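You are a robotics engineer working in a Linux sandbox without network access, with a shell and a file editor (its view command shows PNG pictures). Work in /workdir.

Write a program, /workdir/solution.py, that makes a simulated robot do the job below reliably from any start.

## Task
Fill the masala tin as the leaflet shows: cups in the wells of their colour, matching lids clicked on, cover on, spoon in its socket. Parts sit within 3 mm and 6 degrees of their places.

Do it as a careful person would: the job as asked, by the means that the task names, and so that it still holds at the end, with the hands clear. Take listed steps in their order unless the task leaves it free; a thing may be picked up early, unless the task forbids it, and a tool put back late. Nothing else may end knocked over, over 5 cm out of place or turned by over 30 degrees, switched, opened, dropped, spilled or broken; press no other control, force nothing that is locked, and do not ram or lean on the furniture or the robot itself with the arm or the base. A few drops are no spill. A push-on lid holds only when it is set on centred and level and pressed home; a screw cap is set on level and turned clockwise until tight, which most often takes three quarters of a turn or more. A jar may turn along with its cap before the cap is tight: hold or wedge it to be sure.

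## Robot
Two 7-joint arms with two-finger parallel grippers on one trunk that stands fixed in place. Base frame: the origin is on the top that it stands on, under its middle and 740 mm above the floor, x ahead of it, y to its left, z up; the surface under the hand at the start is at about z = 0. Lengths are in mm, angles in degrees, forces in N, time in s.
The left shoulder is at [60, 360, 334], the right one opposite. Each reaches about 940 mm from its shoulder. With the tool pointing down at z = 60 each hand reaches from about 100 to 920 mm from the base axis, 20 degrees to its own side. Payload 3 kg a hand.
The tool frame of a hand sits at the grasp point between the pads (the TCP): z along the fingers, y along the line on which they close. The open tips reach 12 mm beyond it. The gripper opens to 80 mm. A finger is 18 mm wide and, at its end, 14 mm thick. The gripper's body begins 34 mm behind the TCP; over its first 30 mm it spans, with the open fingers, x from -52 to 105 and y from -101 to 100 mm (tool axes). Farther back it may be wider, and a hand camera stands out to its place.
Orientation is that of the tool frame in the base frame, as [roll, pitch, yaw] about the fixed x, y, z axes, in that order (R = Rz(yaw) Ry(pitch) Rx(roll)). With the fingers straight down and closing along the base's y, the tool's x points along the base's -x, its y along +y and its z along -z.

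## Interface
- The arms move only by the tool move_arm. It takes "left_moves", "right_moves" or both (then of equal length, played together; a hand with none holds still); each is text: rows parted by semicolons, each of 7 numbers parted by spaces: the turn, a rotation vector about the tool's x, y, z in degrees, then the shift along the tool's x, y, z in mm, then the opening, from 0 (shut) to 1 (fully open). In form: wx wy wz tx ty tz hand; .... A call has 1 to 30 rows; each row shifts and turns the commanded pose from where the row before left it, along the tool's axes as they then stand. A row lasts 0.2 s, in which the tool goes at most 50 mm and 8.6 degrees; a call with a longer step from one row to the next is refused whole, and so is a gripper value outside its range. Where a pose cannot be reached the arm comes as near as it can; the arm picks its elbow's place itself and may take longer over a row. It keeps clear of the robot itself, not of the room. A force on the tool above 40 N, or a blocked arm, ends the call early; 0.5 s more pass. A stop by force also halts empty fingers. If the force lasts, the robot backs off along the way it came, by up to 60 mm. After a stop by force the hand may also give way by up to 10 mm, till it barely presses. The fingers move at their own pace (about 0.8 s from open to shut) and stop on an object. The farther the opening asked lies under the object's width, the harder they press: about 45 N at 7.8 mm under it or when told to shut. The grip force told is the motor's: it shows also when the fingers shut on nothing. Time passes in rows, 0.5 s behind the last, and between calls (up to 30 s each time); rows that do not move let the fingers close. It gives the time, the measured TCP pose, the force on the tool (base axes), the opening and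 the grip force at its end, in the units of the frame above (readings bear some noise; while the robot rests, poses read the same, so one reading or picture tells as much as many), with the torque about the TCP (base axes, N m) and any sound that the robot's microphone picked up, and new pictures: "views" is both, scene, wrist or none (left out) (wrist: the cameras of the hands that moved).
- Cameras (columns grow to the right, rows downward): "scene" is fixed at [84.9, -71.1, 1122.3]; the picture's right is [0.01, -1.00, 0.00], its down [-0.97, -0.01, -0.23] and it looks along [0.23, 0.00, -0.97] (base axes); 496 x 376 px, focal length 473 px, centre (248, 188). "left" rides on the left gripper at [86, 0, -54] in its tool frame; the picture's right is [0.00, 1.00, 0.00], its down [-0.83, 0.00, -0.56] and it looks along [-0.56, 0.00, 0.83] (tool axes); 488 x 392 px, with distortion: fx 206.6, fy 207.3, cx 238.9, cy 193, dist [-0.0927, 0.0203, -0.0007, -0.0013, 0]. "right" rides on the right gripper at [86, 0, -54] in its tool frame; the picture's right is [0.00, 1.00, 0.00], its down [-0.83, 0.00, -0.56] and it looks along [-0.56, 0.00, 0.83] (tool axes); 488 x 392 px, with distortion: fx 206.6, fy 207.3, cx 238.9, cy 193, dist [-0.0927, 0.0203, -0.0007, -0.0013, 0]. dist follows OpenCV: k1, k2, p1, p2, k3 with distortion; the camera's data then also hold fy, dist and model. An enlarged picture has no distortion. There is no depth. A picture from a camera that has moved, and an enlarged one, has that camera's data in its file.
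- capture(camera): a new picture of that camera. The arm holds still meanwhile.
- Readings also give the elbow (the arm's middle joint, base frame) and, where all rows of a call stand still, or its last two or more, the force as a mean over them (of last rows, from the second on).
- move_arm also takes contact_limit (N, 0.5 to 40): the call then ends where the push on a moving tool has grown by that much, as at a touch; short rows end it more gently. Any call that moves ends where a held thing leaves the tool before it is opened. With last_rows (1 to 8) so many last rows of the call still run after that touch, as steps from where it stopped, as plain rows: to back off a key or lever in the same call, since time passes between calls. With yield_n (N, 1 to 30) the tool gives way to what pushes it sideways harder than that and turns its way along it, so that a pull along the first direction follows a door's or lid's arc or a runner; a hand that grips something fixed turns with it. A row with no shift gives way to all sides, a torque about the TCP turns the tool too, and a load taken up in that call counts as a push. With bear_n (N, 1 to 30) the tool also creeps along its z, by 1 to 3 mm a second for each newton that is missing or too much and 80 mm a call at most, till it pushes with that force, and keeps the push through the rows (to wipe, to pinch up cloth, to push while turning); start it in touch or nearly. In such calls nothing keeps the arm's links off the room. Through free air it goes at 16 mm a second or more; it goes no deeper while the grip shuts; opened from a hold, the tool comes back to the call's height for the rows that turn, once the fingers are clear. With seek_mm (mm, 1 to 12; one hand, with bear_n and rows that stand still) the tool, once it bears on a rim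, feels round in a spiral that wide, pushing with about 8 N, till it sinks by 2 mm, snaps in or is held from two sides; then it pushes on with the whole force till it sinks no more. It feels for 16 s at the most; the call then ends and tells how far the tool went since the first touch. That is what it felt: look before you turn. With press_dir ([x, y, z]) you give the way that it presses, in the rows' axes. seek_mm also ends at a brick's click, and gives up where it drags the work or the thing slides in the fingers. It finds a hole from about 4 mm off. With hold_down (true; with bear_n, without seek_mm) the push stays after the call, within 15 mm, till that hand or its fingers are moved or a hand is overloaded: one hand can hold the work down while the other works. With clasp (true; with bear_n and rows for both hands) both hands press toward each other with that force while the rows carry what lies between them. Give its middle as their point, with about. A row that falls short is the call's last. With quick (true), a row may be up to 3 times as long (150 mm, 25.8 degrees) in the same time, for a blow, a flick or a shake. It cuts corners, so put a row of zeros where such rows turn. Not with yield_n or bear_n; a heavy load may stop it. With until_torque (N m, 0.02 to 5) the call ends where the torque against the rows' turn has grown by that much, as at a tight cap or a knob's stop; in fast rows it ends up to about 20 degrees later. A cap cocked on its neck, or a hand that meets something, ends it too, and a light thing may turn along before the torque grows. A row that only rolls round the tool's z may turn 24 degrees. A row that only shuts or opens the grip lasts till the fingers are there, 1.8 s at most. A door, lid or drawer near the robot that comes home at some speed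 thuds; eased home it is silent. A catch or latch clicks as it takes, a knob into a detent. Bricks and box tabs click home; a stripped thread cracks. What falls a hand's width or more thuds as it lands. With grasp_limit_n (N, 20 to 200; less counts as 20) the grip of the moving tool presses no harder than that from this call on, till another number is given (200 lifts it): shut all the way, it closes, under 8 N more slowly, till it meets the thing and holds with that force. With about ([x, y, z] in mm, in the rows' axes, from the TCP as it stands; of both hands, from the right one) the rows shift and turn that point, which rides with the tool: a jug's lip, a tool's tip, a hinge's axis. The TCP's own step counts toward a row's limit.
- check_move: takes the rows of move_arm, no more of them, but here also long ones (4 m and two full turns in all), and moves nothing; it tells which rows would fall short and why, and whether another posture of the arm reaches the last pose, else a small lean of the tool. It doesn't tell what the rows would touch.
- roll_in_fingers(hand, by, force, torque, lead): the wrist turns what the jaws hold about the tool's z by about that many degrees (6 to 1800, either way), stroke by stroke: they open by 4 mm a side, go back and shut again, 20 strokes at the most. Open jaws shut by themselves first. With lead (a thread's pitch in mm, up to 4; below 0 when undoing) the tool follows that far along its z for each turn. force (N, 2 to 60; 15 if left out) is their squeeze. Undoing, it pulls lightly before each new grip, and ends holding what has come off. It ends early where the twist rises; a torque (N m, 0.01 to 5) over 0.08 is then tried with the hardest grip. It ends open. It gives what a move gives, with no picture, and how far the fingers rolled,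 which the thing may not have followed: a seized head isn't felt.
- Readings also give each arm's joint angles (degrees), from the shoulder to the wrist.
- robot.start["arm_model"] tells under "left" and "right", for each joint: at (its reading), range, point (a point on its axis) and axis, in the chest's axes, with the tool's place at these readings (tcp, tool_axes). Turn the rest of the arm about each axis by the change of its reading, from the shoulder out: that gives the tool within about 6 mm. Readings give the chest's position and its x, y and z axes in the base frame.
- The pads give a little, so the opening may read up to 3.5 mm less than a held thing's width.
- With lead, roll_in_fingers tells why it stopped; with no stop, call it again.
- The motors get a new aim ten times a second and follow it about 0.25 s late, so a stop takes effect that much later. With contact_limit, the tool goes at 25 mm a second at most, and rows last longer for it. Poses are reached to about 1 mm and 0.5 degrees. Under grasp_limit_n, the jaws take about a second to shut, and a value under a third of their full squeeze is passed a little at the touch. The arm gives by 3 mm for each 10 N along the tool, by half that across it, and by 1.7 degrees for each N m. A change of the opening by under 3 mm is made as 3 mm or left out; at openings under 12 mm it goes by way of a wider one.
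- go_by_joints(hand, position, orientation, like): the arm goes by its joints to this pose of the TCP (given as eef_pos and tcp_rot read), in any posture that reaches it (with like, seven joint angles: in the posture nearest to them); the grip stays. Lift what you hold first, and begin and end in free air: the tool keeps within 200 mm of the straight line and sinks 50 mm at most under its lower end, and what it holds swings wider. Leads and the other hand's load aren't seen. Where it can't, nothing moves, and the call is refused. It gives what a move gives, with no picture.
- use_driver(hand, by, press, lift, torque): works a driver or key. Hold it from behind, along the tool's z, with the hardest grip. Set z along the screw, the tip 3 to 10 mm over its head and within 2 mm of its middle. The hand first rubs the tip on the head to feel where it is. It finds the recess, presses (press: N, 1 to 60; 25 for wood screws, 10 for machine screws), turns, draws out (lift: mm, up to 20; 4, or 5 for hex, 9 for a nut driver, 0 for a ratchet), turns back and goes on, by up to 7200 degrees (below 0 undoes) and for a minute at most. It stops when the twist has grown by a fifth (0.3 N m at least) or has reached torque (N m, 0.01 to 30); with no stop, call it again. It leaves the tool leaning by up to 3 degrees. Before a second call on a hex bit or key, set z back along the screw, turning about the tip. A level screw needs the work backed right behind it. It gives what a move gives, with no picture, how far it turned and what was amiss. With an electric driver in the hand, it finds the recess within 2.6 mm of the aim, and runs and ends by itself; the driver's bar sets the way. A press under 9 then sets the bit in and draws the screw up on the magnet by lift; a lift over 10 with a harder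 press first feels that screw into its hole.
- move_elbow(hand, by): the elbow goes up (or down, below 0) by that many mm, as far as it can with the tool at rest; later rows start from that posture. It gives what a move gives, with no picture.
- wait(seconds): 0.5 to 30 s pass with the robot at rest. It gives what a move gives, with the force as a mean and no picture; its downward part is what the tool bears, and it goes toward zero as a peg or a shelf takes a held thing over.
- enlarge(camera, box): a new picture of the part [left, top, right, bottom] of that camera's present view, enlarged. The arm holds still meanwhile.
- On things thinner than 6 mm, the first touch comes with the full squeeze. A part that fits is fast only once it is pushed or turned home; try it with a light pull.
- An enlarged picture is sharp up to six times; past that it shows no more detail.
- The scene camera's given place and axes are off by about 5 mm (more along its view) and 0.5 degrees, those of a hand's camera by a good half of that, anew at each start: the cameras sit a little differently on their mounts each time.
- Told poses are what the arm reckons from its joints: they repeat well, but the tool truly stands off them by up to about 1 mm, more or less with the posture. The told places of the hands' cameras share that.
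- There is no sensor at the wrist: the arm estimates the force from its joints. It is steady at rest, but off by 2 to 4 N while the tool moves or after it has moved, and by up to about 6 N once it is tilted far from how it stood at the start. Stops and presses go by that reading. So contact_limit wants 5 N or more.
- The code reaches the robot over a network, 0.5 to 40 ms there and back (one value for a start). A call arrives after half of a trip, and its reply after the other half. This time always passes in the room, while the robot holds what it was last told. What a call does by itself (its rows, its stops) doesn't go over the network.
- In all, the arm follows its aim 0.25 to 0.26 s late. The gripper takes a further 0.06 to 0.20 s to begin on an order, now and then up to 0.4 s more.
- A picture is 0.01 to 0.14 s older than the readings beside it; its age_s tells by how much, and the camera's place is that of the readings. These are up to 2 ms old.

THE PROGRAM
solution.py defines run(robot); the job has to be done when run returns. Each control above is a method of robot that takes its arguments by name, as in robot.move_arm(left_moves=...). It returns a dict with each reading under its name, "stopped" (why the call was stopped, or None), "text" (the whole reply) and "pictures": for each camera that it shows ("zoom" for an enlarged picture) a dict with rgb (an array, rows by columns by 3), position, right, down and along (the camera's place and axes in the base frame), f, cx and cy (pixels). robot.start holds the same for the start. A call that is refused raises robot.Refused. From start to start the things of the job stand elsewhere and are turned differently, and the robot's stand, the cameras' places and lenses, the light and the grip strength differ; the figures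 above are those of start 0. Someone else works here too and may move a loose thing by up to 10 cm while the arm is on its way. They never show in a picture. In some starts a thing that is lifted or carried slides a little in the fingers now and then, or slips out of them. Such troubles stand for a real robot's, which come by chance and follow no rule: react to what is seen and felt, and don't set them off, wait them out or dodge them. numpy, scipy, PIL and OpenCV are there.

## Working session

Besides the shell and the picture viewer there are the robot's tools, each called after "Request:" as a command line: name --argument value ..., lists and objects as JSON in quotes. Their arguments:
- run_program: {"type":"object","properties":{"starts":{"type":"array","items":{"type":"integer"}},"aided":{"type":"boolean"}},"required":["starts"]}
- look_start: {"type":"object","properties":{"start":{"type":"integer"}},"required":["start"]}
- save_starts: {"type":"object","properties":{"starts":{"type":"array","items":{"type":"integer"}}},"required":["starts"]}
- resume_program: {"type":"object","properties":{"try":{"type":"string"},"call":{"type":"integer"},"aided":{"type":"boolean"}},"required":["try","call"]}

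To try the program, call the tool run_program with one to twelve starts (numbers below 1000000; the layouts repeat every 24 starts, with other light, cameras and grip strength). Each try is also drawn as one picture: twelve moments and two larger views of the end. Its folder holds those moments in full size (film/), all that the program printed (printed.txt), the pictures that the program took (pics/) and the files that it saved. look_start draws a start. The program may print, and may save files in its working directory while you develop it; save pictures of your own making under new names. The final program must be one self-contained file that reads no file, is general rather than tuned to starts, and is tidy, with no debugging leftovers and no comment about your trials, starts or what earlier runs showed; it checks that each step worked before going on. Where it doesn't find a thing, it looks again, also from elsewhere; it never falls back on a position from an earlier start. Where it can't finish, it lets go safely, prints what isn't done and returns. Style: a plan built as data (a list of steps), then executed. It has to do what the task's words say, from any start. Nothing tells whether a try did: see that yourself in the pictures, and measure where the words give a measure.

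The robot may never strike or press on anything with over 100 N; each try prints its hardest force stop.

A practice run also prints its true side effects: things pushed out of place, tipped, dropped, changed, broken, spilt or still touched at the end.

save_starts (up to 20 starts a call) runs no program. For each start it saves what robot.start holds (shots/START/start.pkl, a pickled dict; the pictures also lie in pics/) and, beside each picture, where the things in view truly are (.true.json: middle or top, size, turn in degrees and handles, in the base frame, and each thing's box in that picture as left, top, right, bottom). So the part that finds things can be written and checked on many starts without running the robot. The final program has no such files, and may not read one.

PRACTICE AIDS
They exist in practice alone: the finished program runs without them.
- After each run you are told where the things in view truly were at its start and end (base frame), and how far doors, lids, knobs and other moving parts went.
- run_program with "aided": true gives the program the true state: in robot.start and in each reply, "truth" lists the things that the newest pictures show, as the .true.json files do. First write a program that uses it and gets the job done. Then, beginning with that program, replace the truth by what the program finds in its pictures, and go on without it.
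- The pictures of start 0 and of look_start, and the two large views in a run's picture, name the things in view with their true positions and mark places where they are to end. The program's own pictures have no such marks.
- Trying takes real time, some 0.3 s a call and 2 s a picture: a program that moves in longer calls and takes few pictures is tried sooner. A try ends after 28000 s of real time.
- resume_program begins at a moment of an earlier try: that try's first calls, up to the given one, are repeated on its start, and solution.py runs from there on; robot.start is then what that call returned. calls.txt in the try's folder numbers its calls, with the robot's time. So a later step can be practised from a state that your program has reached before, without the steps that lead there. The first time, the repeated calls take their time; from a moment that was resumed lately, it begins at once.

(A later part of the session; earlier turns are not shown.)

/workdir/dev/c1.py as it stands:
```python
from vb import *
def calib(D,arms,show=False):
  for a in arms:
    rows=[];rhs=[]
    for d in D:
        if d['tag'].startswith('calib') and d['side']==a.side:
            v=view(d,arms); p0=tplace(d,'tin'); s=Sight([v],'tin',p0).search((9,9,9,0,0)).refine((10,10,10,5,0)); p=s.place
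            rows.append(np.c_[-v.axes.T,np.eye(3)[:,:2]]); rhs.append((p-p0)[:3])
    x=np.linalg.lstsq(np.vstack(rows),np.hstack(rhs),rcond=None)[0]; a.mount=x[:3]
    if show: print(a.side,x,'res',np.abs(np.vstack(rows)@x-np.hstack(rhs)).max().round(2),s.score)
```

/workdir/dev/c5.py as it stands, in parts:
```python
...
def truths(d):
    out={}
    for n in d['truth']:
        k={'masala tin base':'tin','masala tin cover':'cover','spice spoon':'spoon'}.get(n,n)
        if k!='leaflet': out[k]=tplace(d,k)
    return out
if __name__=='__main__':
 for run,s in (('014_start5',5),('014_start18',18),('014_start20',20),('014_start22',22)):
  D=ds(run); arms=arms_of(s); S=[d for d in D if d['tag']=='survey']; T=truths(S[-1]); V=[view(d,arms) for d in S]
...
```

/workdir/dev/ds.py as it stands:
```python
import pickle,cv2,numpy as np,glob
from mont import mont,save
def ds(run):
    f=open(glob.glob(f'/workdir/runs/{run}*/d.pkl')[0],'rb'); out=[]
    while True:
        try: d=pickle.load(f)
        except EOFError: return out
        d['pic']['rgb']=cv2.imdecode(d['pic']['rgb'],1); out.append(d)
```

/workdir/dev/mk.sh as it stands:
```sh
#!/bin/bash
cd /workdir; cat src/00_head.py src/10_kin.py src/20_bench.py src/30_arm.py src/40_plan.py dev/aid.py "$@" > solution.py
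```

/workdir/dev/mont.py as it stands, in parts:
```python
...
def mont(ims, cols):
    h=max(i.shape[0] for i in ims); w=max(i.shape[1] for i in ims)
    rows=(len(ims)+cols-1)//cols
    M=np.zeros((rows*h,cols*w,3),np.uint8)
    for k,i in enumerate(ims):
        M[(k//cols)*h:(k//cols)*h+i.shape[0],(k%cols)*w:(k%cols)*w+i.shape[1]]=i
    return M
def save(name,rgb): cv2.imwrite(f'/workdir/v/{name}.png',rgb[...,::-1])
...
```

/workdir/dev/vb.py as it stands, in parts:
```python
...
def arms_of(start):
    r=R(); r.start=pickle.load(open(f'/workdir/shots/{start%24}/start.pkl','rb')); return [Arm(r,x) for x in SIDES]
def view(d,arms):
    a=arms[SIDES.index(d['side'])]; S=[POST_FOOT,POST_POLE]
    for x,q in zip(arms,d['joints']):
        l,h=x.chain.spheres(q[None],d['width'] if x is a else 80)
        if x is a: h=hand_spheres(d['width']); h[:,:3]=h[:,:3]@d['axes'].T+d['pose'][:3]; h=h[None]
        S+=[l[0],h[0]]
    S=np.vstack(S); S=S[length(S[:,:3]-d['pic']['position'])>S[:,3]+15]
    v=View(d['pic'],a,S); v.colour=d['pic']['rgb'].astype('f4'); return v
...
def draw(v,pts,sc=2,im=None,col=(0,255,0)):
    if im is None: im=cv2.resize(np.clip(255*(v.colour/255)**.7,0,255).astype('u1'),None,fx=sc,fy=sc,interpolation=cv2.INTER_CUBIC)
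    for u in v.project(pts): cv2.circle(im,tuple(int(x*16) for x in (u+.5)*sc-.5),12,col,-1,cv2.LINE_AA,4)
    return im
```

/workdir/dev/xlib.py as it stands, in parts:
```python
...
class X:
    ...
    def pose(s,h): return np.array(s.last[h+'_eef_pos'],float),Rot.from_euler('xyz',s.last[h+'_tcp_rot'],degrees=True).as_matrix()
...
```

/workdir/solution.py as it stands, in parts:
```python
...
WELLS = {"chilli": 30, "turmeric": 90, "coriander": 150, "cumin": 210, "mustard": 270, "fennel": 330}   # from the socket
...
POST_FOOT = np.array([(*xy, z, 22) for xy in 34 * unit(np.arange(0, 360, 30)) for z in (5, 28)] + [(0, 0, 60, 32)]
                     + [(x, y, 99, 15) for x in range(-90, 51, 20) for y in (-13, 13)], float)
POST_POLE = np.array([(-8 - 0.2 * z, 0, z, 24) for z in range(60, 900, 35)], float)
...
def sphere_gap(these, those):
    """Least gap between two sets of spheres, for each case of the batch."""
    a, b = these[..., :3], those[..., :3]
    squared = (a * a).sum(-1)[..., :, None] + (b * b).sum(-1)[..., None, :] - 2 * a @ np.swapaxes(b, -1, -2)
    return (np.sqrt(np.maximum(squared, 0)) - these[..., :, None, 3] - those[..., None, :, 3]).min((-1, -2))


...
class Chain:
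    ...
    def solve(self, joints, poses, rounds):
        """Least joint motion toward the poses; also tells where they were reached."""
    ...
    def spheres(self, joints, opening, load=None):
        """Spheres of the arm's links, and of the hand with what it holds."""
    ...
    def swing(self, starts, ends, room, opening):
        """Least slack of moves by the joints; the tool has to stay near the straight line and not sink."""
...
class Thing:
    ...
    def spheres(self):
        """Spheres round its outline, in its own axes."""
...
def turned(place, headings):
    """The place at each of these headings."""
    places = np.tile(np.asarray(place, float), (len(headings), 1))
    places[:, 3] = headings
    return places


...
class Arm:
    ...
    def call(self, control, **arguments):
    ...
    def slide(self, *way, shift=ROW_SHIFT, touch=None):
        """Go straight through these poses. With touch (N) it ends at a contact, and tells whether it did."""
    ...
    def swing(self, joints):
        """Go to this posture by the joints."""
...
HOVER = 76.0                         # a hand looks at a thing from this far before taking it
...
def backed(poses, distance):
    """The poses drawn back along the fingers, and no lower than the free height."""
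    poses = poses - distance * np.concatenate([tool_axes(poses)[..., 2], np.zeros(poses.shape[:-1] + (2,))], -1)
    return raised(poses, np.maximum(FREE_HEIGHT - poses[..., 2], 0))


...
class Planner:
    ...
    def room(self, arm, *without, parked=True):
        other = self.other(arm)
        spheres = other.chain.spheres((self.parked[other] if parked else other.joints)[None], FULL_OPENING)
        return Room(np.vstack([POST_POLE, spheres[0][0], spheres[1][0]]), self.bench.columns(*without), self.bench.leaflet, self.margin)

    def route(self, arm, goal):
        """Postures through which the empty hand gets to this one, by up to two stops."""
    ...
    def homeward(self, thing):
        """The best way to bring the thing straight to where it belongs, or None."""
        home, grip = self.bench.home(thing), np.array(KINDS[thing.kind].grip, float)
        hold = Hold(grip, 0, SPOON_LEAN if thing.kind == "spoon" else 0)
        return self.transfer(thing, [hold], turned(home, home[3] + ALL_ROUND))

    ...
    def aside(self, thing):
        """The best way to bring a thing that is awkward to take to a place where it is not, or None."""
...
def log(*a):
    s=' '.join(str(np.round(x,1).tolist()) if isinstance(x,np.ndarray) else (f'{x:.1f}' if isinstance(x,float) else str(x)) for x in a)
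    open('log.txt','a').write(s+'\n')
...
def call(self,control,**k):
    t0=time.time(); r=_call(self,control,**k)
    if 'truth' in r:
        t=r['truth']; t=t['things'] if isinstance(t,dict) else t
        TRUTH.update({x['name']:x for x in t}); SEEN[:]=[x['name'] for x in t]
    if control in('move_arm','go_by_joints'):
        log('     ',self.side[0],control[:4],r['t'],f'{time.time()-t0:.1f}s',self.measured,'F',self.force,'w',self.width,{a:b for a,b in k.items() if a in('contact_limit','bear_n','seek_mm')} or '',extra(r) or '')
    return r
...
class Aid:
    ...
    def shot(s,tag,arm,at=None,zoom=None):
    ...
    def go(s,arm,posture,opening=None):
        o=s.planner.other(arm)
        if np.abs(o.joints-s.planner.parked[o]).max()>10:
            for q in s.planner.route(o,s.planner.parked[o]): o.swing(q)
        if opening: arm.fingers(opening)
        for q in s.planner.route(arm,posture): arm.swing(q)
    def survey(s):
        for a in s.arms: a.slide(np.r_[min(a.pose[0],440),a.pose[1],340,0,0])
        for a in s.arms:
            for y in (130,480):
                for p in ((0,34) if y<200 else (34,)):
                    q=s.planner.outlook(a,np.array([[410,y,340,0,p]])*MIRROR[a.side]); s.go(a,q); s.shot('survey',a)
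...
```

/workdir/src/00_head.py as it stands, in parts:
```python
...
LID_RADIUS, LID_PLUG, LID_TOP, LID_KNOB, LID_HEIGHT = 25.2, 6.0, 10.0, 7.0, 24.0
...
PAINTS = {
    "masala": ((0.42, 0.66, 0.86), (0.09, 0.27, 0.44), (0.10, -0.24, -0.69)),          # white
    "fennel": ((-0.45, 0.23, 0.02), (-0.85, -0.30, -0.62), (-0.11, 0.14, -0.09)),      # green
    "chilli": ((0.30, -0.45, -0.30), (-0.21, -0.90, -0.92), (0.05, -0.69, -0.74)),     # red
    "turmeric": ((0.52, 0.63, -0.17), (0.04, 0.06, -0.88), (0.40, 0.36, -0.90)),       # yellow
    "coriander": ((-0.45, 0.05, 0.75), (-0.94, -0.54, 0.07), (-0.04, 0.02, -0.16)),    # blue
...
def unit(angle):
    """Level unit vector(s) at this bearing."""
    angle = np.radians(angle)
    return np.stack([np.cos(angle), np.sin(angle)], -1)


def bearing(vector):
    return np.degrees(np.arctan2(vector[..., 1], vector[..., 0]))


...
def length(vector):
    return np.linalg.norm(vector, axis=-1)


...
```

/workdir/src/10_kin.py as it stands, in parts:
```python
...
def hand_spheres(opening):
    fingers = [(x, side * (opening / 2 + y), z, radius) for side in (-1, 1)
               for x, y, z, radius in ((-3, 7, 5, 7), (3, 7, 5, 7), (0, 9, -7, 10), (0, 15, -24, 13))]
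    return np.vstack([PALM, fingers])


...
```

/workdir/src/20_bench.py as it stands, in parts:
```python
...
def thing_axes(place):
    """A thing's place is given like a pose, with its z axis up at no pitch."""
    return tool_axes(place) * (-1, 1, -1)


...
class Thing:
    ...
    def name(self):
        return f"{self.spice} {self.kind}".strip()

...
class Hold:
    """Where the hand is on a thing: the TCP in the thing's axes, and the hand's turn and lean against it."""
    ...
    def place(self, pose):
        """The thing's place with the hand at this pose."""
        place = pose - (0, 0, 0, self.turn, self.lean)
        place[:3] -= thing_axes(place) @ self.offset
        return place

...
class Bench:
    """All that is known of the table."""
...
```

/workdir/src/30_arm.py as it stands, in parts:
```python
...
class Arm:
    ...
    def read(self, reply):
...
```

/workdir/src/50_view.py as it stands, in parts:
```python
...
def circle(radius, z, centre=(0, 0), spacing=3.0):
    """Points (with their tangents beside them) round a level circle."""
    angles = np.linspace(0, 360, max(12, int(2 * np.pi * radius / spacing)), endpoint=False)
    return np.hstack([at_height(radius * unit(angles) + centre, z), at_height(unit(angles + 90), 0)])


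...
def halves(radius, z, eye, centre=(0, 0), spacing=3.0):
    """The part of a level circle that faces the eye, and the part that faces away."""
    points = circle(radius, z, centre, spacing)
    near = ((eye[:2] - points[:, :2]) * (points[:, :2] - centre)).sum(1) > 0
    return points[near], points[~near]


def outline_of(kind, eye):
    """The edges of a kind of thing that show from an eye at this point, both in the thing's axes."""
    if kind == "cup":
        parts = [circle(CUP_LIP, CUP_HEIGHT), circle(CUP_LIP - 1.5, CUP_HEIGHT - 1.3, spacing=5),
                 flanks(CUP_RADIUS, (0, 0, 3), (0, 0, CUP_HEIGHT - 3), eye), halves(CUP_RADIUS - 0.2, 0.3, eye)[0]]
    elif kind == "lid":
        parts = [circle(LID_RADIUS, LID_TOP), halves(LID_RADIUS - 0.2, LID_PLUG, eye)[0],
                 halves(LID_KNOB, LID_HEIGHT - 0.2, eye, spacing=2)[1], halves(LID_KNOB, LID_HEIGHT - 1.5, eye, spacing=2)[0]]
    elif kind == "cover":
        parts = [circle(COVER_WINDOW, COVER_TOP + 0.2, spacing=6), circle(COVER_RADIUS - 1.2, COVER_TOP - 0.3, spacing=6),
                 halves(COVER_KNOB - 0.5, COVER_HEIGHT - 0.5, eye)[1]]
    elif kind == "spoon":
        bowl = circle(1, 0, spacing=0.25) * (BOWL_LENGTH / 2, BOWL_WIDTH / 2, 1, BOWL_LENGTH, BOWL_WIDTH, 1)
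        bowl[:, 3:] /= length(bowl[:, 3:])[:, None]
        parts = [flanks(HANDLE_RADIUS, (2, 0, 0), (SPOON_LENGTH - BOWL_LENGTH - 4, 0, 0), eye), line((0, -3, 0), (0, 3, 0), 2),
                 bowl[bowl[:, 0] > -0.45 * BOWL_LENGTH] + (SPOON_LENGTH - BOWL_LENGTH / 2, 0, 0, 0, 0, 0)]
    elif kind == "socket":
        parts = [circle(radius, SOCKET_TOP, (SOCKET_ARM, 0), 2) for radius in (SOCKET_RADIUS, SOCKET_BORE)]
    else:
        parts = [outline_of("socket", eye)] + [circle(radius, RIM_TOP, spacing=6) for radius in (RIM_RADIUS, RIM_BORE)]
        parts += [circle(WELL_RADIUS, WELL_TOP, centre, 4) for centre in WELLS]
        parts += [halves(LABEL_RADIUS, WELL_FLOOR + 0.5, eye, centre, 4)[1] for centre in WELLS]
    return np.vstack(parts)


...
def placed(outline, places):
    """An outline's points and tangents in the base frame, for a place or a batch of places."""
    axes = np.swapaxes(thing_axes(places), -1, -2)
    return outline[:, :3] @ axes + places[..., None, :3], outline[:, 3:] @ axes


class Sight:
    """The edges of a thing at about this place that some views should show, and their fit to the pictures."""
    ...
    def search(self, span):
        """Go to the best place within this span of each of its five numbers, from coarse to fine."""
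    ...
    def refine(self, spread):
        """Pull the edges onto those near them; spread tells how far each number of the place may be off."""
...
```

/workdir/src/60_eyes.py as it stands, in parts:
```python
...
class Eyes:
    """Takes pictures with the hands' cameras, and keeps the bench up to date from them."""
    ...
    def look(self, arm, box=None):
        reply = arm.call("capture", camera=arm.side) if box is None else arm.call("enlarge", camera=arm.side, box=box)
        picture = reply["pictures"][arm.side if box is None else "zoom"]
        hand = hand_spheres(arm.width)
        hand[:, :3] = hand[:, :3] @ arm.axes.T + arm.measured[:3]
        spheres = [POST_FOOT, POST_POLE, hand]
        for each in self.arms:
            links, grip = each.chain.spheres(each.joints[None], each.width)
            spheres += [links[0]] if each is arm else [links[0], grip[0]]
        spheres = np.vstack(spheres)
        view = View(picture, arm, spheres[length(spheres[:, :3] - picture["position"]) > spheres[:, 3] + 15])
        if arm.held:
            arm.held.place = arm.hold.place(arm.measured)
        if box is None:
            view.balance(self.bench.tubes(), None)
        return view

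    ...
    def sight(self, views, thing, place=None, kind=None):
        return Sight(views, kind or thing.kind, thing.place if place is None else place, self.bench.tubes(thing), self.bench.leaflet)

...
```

```bash
cd /workdir/dev; cat > c7.py <<'E'
from c5 import *
ims=[]
for run,s in (('014_start5',5),('014_start18',18),('014_start20',20)):
  D=ds(run); arms=arms_of(s); calib(D,arms); b=Bench(); E=Eyes(arms,b); out=[]; b.leaflet.foot[0]=700
  for i,d in enumerate(D[:-1]):
    if d['tag'].startswith(('hover ','over ')) and D[i+1]['tag'].split()[0].endswith('z'):
        T=truths(d); b.wells={}
        for n,p in T.items():
            if n!='spoon': b.things[n].place=p
        V=[view(e,arms) for e in D[i:i+2]]; u=b.things[d['tag'].split(' ',1)[1]]
        if d['tag'][0]=='h':
            g=E.sight(V,u).search((8,8,0,0,0)).refine((5,5,0,0,0)); e=(g.place-u.place)[:2]@thing_axes(d['pose']*(1,1,1,1,0))[:2,:2]
            if u.kind=='cup': out.append(f'{u.name[:3]}{e}{g.score*100:.0f}')
            if length(e)>3: ims.append(draw(V[1],placed(g.parts[1][1],g.place)[0],1)[::-1,::-1])
        elif u.kind=='lid':
            u.place=Hold(*d['hold']).place(d['pose']); u.place[3]=d['pose'][3]; A=thing_axes(u.place*(1,1,1,1,0)); c=b.things[u.spice+' cup']
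            h=Sight(V,'lid',u.place).search((5,3,3,0,0)).refine((3,3,1,0,3)); g=E.sight(V,c).search((5,5,0,0,0)).refine((3,3,1,0,0))
            out.append(f'\n  {u.name[:3]} h{(h.place-u.place)[:3]@A}{h.place[4]:.1f} {h.score:.2f} g{(g.place-c.place)[:3]@A} {g.score:.2f}')
  print(' '.join(out).replace('  ',' '))
if ims: save('a',mont(ims,3))
print(len(ims))
E
python3 c7.py
```

```text
mas[-0.6 -0.2]84 fen[ 0.1 -0.8]68 chi[-0.5 -0.2]82 tur[-0.8 -0.2]88 cor[-0.  0.8]85 cor[-0.1 0.2]81 cum[-0.7 -0.4]68 cum[-0.6 -0.7]80 mus[-0.5 -0.3]80 mus[ 0.1 -1.4]68 
 fen h[ 0.7 -1.3 0.4]-0.1 0.42 g[ 0.5 -0.8 1. ] 0.72 
 chi h[-1.9 -0.9 2.9]-1.4 0.42 g[ 0.9 -1. -0.9] 0.76 
 tur h[-0.8 -0.9 1.6]0.8 0.45 g[ 0.7 -0.9 -0.1] 0.83 
 cor h[-0.9 0.5 0. ]-0.6 0.51 g[-0.9 -0.8 0.8] 0.86 
 cum h[ 0.7 -0.7 2. ]-1.7 0.42 g[-0.2 -0.4 0.7] 0.79 
 mus h[ 0.6 -0.1 2.8]-2.5 0.44 g[-0.6 -0.1 1.4] 0.81
mas[-1.  0.1]90 mas[-0.7 -0.3]89 fen[-0. -0.1]73 chi[-1.7 0.6]64 tur[ 0. -0.]86 cor[-1.  0.4]85 cum[-0.5 -0.2]79 mus[ 0.5 -0.2]87 mus[-0.6 -0.2]78 
 mas h[-1.7 0.1 3.1]-1.4 0.43 g[-1.1 0.2 0.9] 0.88 
 chi h[ 0.3 -1.5 2. ]-0.9 0.40 g[ 0.8 1.6 -1.1] 0.85 
 tur h[-1.5 -0.7 2.9]-1.9 0.42 g[-1.2 -0.1 1.4] 0.89 
 cum h[-0.4 -0.1 1.7]-0.4 0.39 g[-0.1 0.7 0.4] 0.79 
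 mus h[-0.9 0.2 0.4]-0.5 0.56 g[-0.4 0.4 1. ] 0.90
mas[0.4 0.9]88 fen[-1.4 0.6]58 chi[-1.3 0.5]66 tur[1.1 0.4]88 tur[0.1 1.3]87 tur[4. 0.4]39 cor[0.6 0.6]82 cum[0.9 0.2]75 mus[0.7 0.3]80 
 mas h[-2.4 -0.  3.7]1.2 0.34 g[0.3 0.5 1.5] 0.85 
 chi h[0.8 0.3 2.4]-1.1 0.49 g[0.2 0.3 1.4] 0.85 
 tur h[-0.1 1.2 -0.1]-0.2 0.48 g[3.7 4.5 0.3] 0.52 
 cum h[2.4 1.7 0.2]-1.5 0.39 g[-0.  1.4 0.8] 0.77 
 mus h[0.6 1. 0.6]-0.7 0.42 g[1.2 0.4 0.3] 0.80
1
```

```bash
cd /workdir && python3 - <<'E'
s=open('src/60_eyes.py').read()
s=s.replace('''        hand = hand_spheres(arm.width)
''','''        pads = [(x, side * (arm.width / 2 + y), z, 6) for side, x, y, z in product((-1, 1), (-5, 5), (6, 13), (7.5, 0, -7))]
        hand = np.vstack([hand_spheres(arm.width), pads])
''')
open('src/60_eyes.py','w').write(s)
s=open('dev/vb.py').read()
s=s.replace("h=hand_spheres(d['width']);","h=np.vstack([hand_spheres(d['width']),[(x, side * (d['width'] / 2 + y), z, 6) for side, x, y, z in product((-1, 1), (-5, 5), (6, 13), (7.5, 0, -7))]]);")
open('dev/vb.py','w').write(s)
E
cd dev; sed -i "s/^            out.append(f'.n  {u.name/            if len(ims)<4: ims.append(draw(V[1],placed(h.parts[1][1],h.place)[0],2)[::-1,::-1][100:640,200:800])\n&/" c7.py; python3 c7.py | grep ' h'
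```

```text
 fen h[ 0.7 -1.3 0.5]-0.2 0.44 g[ 0.5 -0.8 1. ] 0.72 
 chi h[-2.4 -0.8 3.1]-1.1 0.47 g[ 0.9 -1. -0.9] 0.76 
 tur h[-1.1 -0.9 1.7]1.1 0.47 g[ 0.7 -0.9 -0.1] 0.83 
 cor h[-1.3 0.4 -1.6]3.9 0.54 g[-0.9 -0.8 0.8] 0.86 
 cum h[-0.5 -0.5 2.8]-1.3 0.45 g[-0.2 -0.4 0.7] 0.79 
 mus h[ 0.4 -0.1 3. ]-2.4 0.45 g[-0.6 -0.1 1.4] 0.81
 mas h[-1.9 0.1 3.5]-1.6 0.47 g[-1.1 0.2 0.9] 0.88 
 chi h[-3.2 -0.7 4. ]-0.5 0.45 g[ 0.8 1.6 -1.1] 0.85 
 tur h[-1.7 -0.7 3.1]-1.8 0.46 g[-1.2 -0.1 1.4] 0.89 
 cum h[-0.4 -0.1 1.8]-1.5 0.45 g[-0.1 0.7 0.4] 0.79 
 mus h[-1.2 0.2 0.5]-0.3 0.55 g[-0.4 0.4 1. ] 0.90
 mas h[-2.4 -0.1 4. ]0.8 0.39 g[0.3 0.5 1.5] 0.85 
 chi h[-0.3 0.2 2.9]0.1 0.52 g[0.2 0.3 1.4] 0.85 
 tur h[-0.9 0.7 2.8]-1.1 0.43 g[3.7 4.5 0.3] 0.52 
 cum h[1.9 1.7 0.5]-1.2 0.40 g[-0.  1.4 0.8] 0.77 
 mus h[0.5 1.1 0.6]-0.6 0.46 g[1.2 0.4 0.3] 0.80
```

View /workdir/v/a.png

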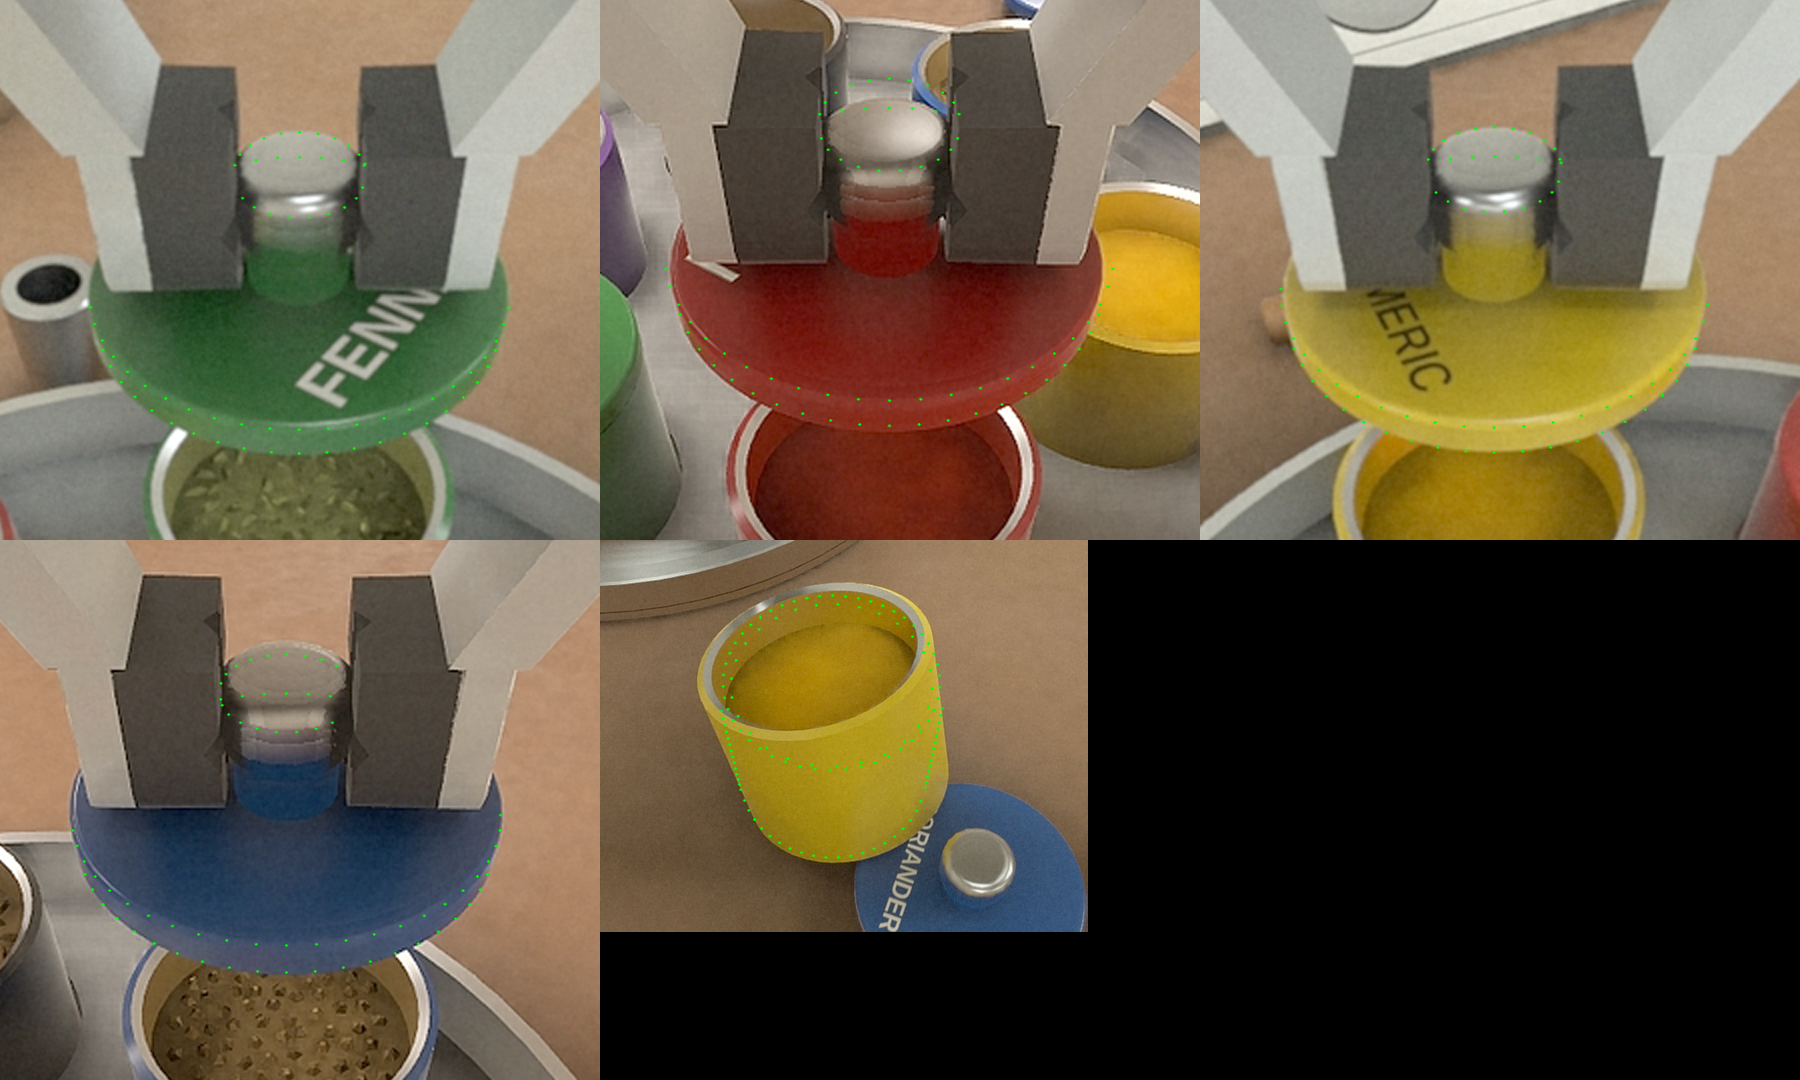

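```bash
cd /workdir && python3 - <<'E'
s=open('src/50_view.py').read()
s=s.replace('''        parts = [circle(LID_RADIUS, LID_TOP), halves(LID_RADIUS - 0.2, LID_PLUG, eye)[0],
''','''        top = circle(LID_RADIUS, LID_TOP)
        parts = [top[top[:, :2] @ unit(bearing(eye)) > -0.88 * LID_RADIUS], halves(LID_RADIUS - 0.2, LID_PLUG, eye, spacing=2)[0],
''')
open('src/50_view.py','w').write(s)
E
cd dev; sed -i 's/search((5,3,3,0,0))/search((5,3,0,0,0))/' c7.py; python3 c7.py | grep ' h'
```

```text
 fen h[ 0.7 -1.2 0.6]-0.7 0.53 g[ 0.5 -0.8 1. ] 0.72 
 chi h[-0.9 -0.5 0. ]-0.5 0.59 g[ 0.9 -1. -0.9] 0.76 
 tur h[-0.6 -0.8 1.5]0.4 0.58 g[ 0.7 -0.9 -0.1] 0.83 
 cor h[-0.8 0.5 -0.3]-0.3 0.61 g[-0.9 -0.8 0.8] 0.86 
 cum h[-0.7 -0.8 -0.3]3.1 0.42 g[-0.2 -0.4 0.7] 0.79 
 mus h[-0.8 -0.4 1.3]0.0 0.59 g[-0.6 -0.1 1.4] 0.81
 mas h[-2.4 0.4 1.3]0.8 0.56 g[-1.1 0.2 0.9] 0.88 
 chi h[ 0.1 -1.3 0.3]-2.1 0.60 g[ 0.8 1.6 -1.1] 0.85 
 tur h[-1.7 -0.5 0.5]-0.1 0.64 g[-1.2 -0.1 1.4] 0.89 
 cum h[-0.5 0.1 0.9]3.5 0.48 g[-0.1 0.7 0.4] 0.79 
 mus h[-1.3 0.2 0.7]-0.2 0.64 g[-0.4 0.4 1. ] 0.90
 mas h[-0.9 0.2 1.8]-0.0 0.52 g[0.3 0.5 1.5] 0.85 
 chi h[1.1 0.8 0.6]-1.4 0.58 g[0.2 0.3 1.4] 0.85 
 tur h[-0.8 1.2 0.5]0.1 0.55 g[3.7 4.5 0.3] 0.52 
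 cum h[1.6 1.6 0.2]-0.0 0.46 g[-0.  1.4 0.8] 0.77 
 mus h[1. 1.2 0.2]-1.1 0.58 g[1.2 0.4 0.3] 0.80
```

```bash
cd /workdir; cat > dev/e8.py <<'E'
SPICES=list(PAINTS)
def gaps(P,a,q):
    c=a.chain; arm,hand=c.spheres(q[None],36); limbs=arm[:,c.part!='base']; room=P.room(a); o=room.robot[len(POST_POLE):]
    return np.array([sphere_gap(x,y)[0] for y in (POST_POLE,POST_FOOT,o) for x in (limbs,hand)])
def run(robot):
    s=Aid(robot); P=s.planner; s.survey(); s.bench.wells=dict(zip(SPICES,WELLS))
    t=s.bench.things['masala lid' if s.bench.things['masala lid'].place[0]<150 else 'fennel lid']
    tr=P.homeward(t) or P.aside(t); a=tr.arm; s.go(a,P.parked[a]); r=P.route(a,tr.posture)
    log('##',t.place,tr.hold.lean,tr.heading,len(r),tr.posture,gaps(P,a,tr.posture))
    for q in r[:-1]: a.swing(q)
    hover=backed(tr.hold.hand(turned(t.place,[tr.heading]))[0],HOVER)
    for dx,dz in ((200,150),(120,100),(60,50),(30,20),(0,0)):
        q,ok=a.chain.solve(tr.posture[None],(hover+(dx,0,dz,0,0))[None],30)
        try: a.swing(q[0]); log('## ok',dx,dz,q[0],a.joints,gaps(P,a,q[0]))
        except Trouble as e: log('## no',dx,dz,q[0],gaps(P,a,q[0]),e)
    hover[3]+=360*round((a.pose[3]-hover[3])/360)
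    rows,_=a.rows([hover],400,60); log('##',a.call('check_move',**{a.side+'_moves':';'.join(rows)})['text'][:400])
    try: a.slide(hover); log('## slid',a.joints,gaps(P,a,a.joints))
    except Trouble as e: log('##',e)
    s.shot('x',a)
E
dev/mk.sh dev/e8.py; sed -i "s/s.bench.things\[{'masala tin cover'/s.bench.things[{'masala tin cover'/" solution.py
```

```text
(no output)
```

Request:
run_program --starts '[5,20]' --aided true

```text
start 5: the program ran to its end; ended at 37 s after 28 calls; force stops 0; side effects: none; picture: runs/015_start5/film.png
truly, at the start (base frame, mm): masala tin base middle [344.0, 97.0, 18.0], turned -90.0 degrees; masala cup middle [554.0, 447.0, 21.0], turned -94.0 degrees; turmeric cup middle [118.0, 121.0, 21.0], turned 73.0 degrees; chilli cup middle [287.0, 281.0, 21.0], turned -175.0 degrees; fennel cup middle [458.0, 480.0, 21.0], turned 112.0 degrees; mustard cup middle [463.0, 560.0, 21.0], turned 17.0 degrees; cumin cup middle [509.0, 344.0, 21.0], turned 95.0 degrees; masala tin cover middle [429.0, -240.0, 43.0], turned -161.0 degrees; spice spoon middle [506.0, 68.0, 6.0], turned -172.0 degrees; masala lid middle [115.0, -187.0, 12.0], turned 59.0 degrees; turmeric lid middle [315.0, 434.0, 12.0], turned 158.0 degrees; fennel lid middle [195.0, -352.0, 12.0], turned -139.0 degrees; mustard lid middle [290.0, 541.0, 12.0], turned -163.0 degrees; cumin lid middle [92.0, 11.0, 12.0], turned -23.0 degrees; coriander lid middle [377.0, 303.0, 12.0], turned 146.0 degrees; leaflet middle [711.0, 129.0, 133.0], turned -89.0 degrees
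truly, at the end (base frame, mm): masala tin base middle [344.0, 97.0, 18.0], turned -90.0 degrees; masala cup middle [554.0, 447.0, 21.0], turned -94.0 degrees; turmeric cup middle [118.0, 121.0, 21.0], turned 73.0 degrees; cumin cup middle [509.0, 344.0, 21.0], turned 95.0 degrees; masala tin cover middle [429.0, -240.0, 43.0], turned -161.0 degrees; spice spoon middle [506.0, 68.0, 6.0], turned -172.0 degrees; masala lid middle [115.0, -187.0, 12.0], turned 59.0 degrees; cumin lid middle [92.0, 11.0, 12.0], turned -23.0 degrees

start 20: the program ran to its end; ended at 33 s after 27 calls; force stops 0; side effects: none; picture: runs/015_start20/film.png
truly, at the start (base frame, mm): masala tin base middle [370.0, -96.0, 18.0], turned -92.0 degrees; masala cup middle [535.0, 82.0, 21.0], turned -176.0 degrees; turmeric cup middle [43.0, 234.0, 21.0], turned 156.0 degrees; chilli cup middle [374.0, 338.0, 21.0], turned 109.0 degrees; fennel cup middle [201.0, 213.0, 21.0], turned -69.0 degrees; mustard cup middle [421.0, 182.0, 21.0], turned -46.0 degrees; cumin cup middle [533.0, 354.0, 21.0], turned 18.0 degrees; coriander cup middle [425.0, 92.0, 21.0], turned 116.0 degrees; masala tin cover middle [444.0, -492.0, 43.0], turned -119.0 degrees; spice spoon middle [549.0, -43.0, 6.0], turned 169.0 degrees; masala lid middle [433.0, -280.0, 12.0], turned -97.0 degrees; turmeric lid middle [292.0, 208.0, 12.0], turned -126.0 degrees; chilli lid middle [167.0, -27.0, 12.0], turned -107.0 degrees; fennel lid middle [206.0, -298.0, 12.0], turned -77.0 degrees; mustard lid middle [183.0, 114.0, 12.0], turned 113.0 degrees; cumin lid middle [135.0, -162.0, 12.0], turned 93.0 degrees
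truly, at the end (base frame, mm): masala tin base middle [370.0, -96.0, 18.0], turned -92.0 degrees; masala cup middle [535.0, 82.0, 21.0], turned -176.0 degrees; turmeric cup middle [43.0, 234.0, 21.0], turned 156.0 degrees; fennel cup middle [201.0, 213.0, 21.0], turned -69.0 degrees; mustard cup middle [421.0, 182.0, 21.0], turned -46.0 degrees; cumin cup middle [533.0, 354.0, 21.0], turned 18.0 degrees; coriander cup middle [425.0, 92.0, 21.0], turned 116.0 degrees; masala tin cover middle [444.0, -492.0, 43.0], turned -119.0 degrees; spice spoon middle [549.0, -43.0, 6.0], turned 169.0 degrees; masala lid middle [433.0, -280.0, 12.0], turned -97.0 degrees; fennel lid middle [206.0, -298.0, 12.0], turned -77.0 degrees; mustard lid middle [183.0, 114.0, 12.0], turned 113.0 degrees; cumin lid middle [135.0, -162.0, 12.0], turned 93.0 degrees
```

```bash
cd /workdir; grep -h '##' runs/015*/log.txt | cut -c1-420
```

```text
## [206.0, -298.0, 0.0, 0.0, 0.0] -15 225 2 [69.3, 34.7, 5.4, 106.8, 18.9, 32.8, -76.9] [146.6, 253.5, 231.8, 205.9, 63.5, 67.0]
## ok 200 150 [56.4, 36.4, 1.3, 78.6, 15.6, 62.6, -84.5] [53.9, 36.3, 4.7, 79.0, 13.5, 61.9, -83.6] [205.3, 438.3, 357.2, 396.2, 229.1, 204.8]
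## ok 120 100 [61.4, 31.9, 2.6, 93.9, 16.7, 50.6, -81.7] [59.5, 31.8, 4.9, 94.4, 15.3, 49.8, -81.0] [184.4, 361.0, 361.6, 315.5, 153.6, 140.2]
## ok 60 50 [65.3, 32.3, 3.9, 101.8, 17.8, 41.3, -79.5] [62.5, 32.4, 7.0, 102.1, 15.5, 40.5, -78.2] [167.0, 304.6, 299.3, 255.3, 101.3, 106.4]
## no 30 20 [67.2, 33.8, 4.7, 104.6, 18.5, 36.5, -78.4] [156.7, 277.1, 261.8, 227.4, 81.3, 97.0] the left arm refused: it found no way there; nothing moved
## no 0 0 [69.3, 34.7, 5.4, 106.8, 18.9, 32.8, -76.9] [146.6, 253.5, 231.8, 205.9, 63.5, 67.0] the left arm refused: it found no way there; nothing moved
## every row is in reach
## slid [51.1, 37.4, 24.2, 107.2, -2.1, 31.6, -63.2] [200.9, 254.3, 236.1, 206.7, 63.4, 67.8]
## [115.0, -187.0, 0.0, 0.0, 0.0] 15 120 2 [93.5, 18.0, -9.4, 139.4, -20.3, 9.7, -135.4] [88.5, 121.8, 126.8, 88.4, 88.0, 62.2]
## ok 200 150 [67.0, 5.2, -1.7, 129.3, -2.5, 30.5, -172.7] [64.4, 5.3, 0.9, 129.2, -3.1, 30.5, -172.6] [218.8, 298.8, 315.9, 287.6, 151.7, 87.4]
## ok 120 100 [72.4, 6.5, 0.4, 136.3, -8.6, 22.8, -159.8] [68.7, 6.4, 4.0, 136.4, -10.4, 22.7, -158.1] [186.5, 227.4, 244.3, 202.9, 97.0, 53.9]
## ok 60 50 [82.7, 11.2, -4.3, 139.2, -14.4, 15.8, -148.1] [85.4, 11.4, -6.9, 139.2, -13.8, 15.6, -148.1] [136.1, 174.3, 183.5, 137.6, 80.0, 64.2]
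## ok 30 20 [88.2, 15.2, -7.1, 139.6, -17.7, 11.9, -141.5] [89.2, 15.2, -8.0, 139.6, -18.1, 11.9, -140.8] [111.2, 146.6, 150.2, 107.4, 83.9, 71.4]
## no 0 0 [93.5, 18.0, -9.4, 139.4, -20.3, 9.7, -135.4] [88.5, 121.8, 126.8, 88.4, 88.0, 62.2] the left arm refused: it found no way there; nothing moved
## every row is in reach
## slid [86.5, 17.9, -3.4, 139.0, -27.1, 10.2, -130.6] [96.7, 122.1, 128.9, 88.5, 88.4, 62.3]
```

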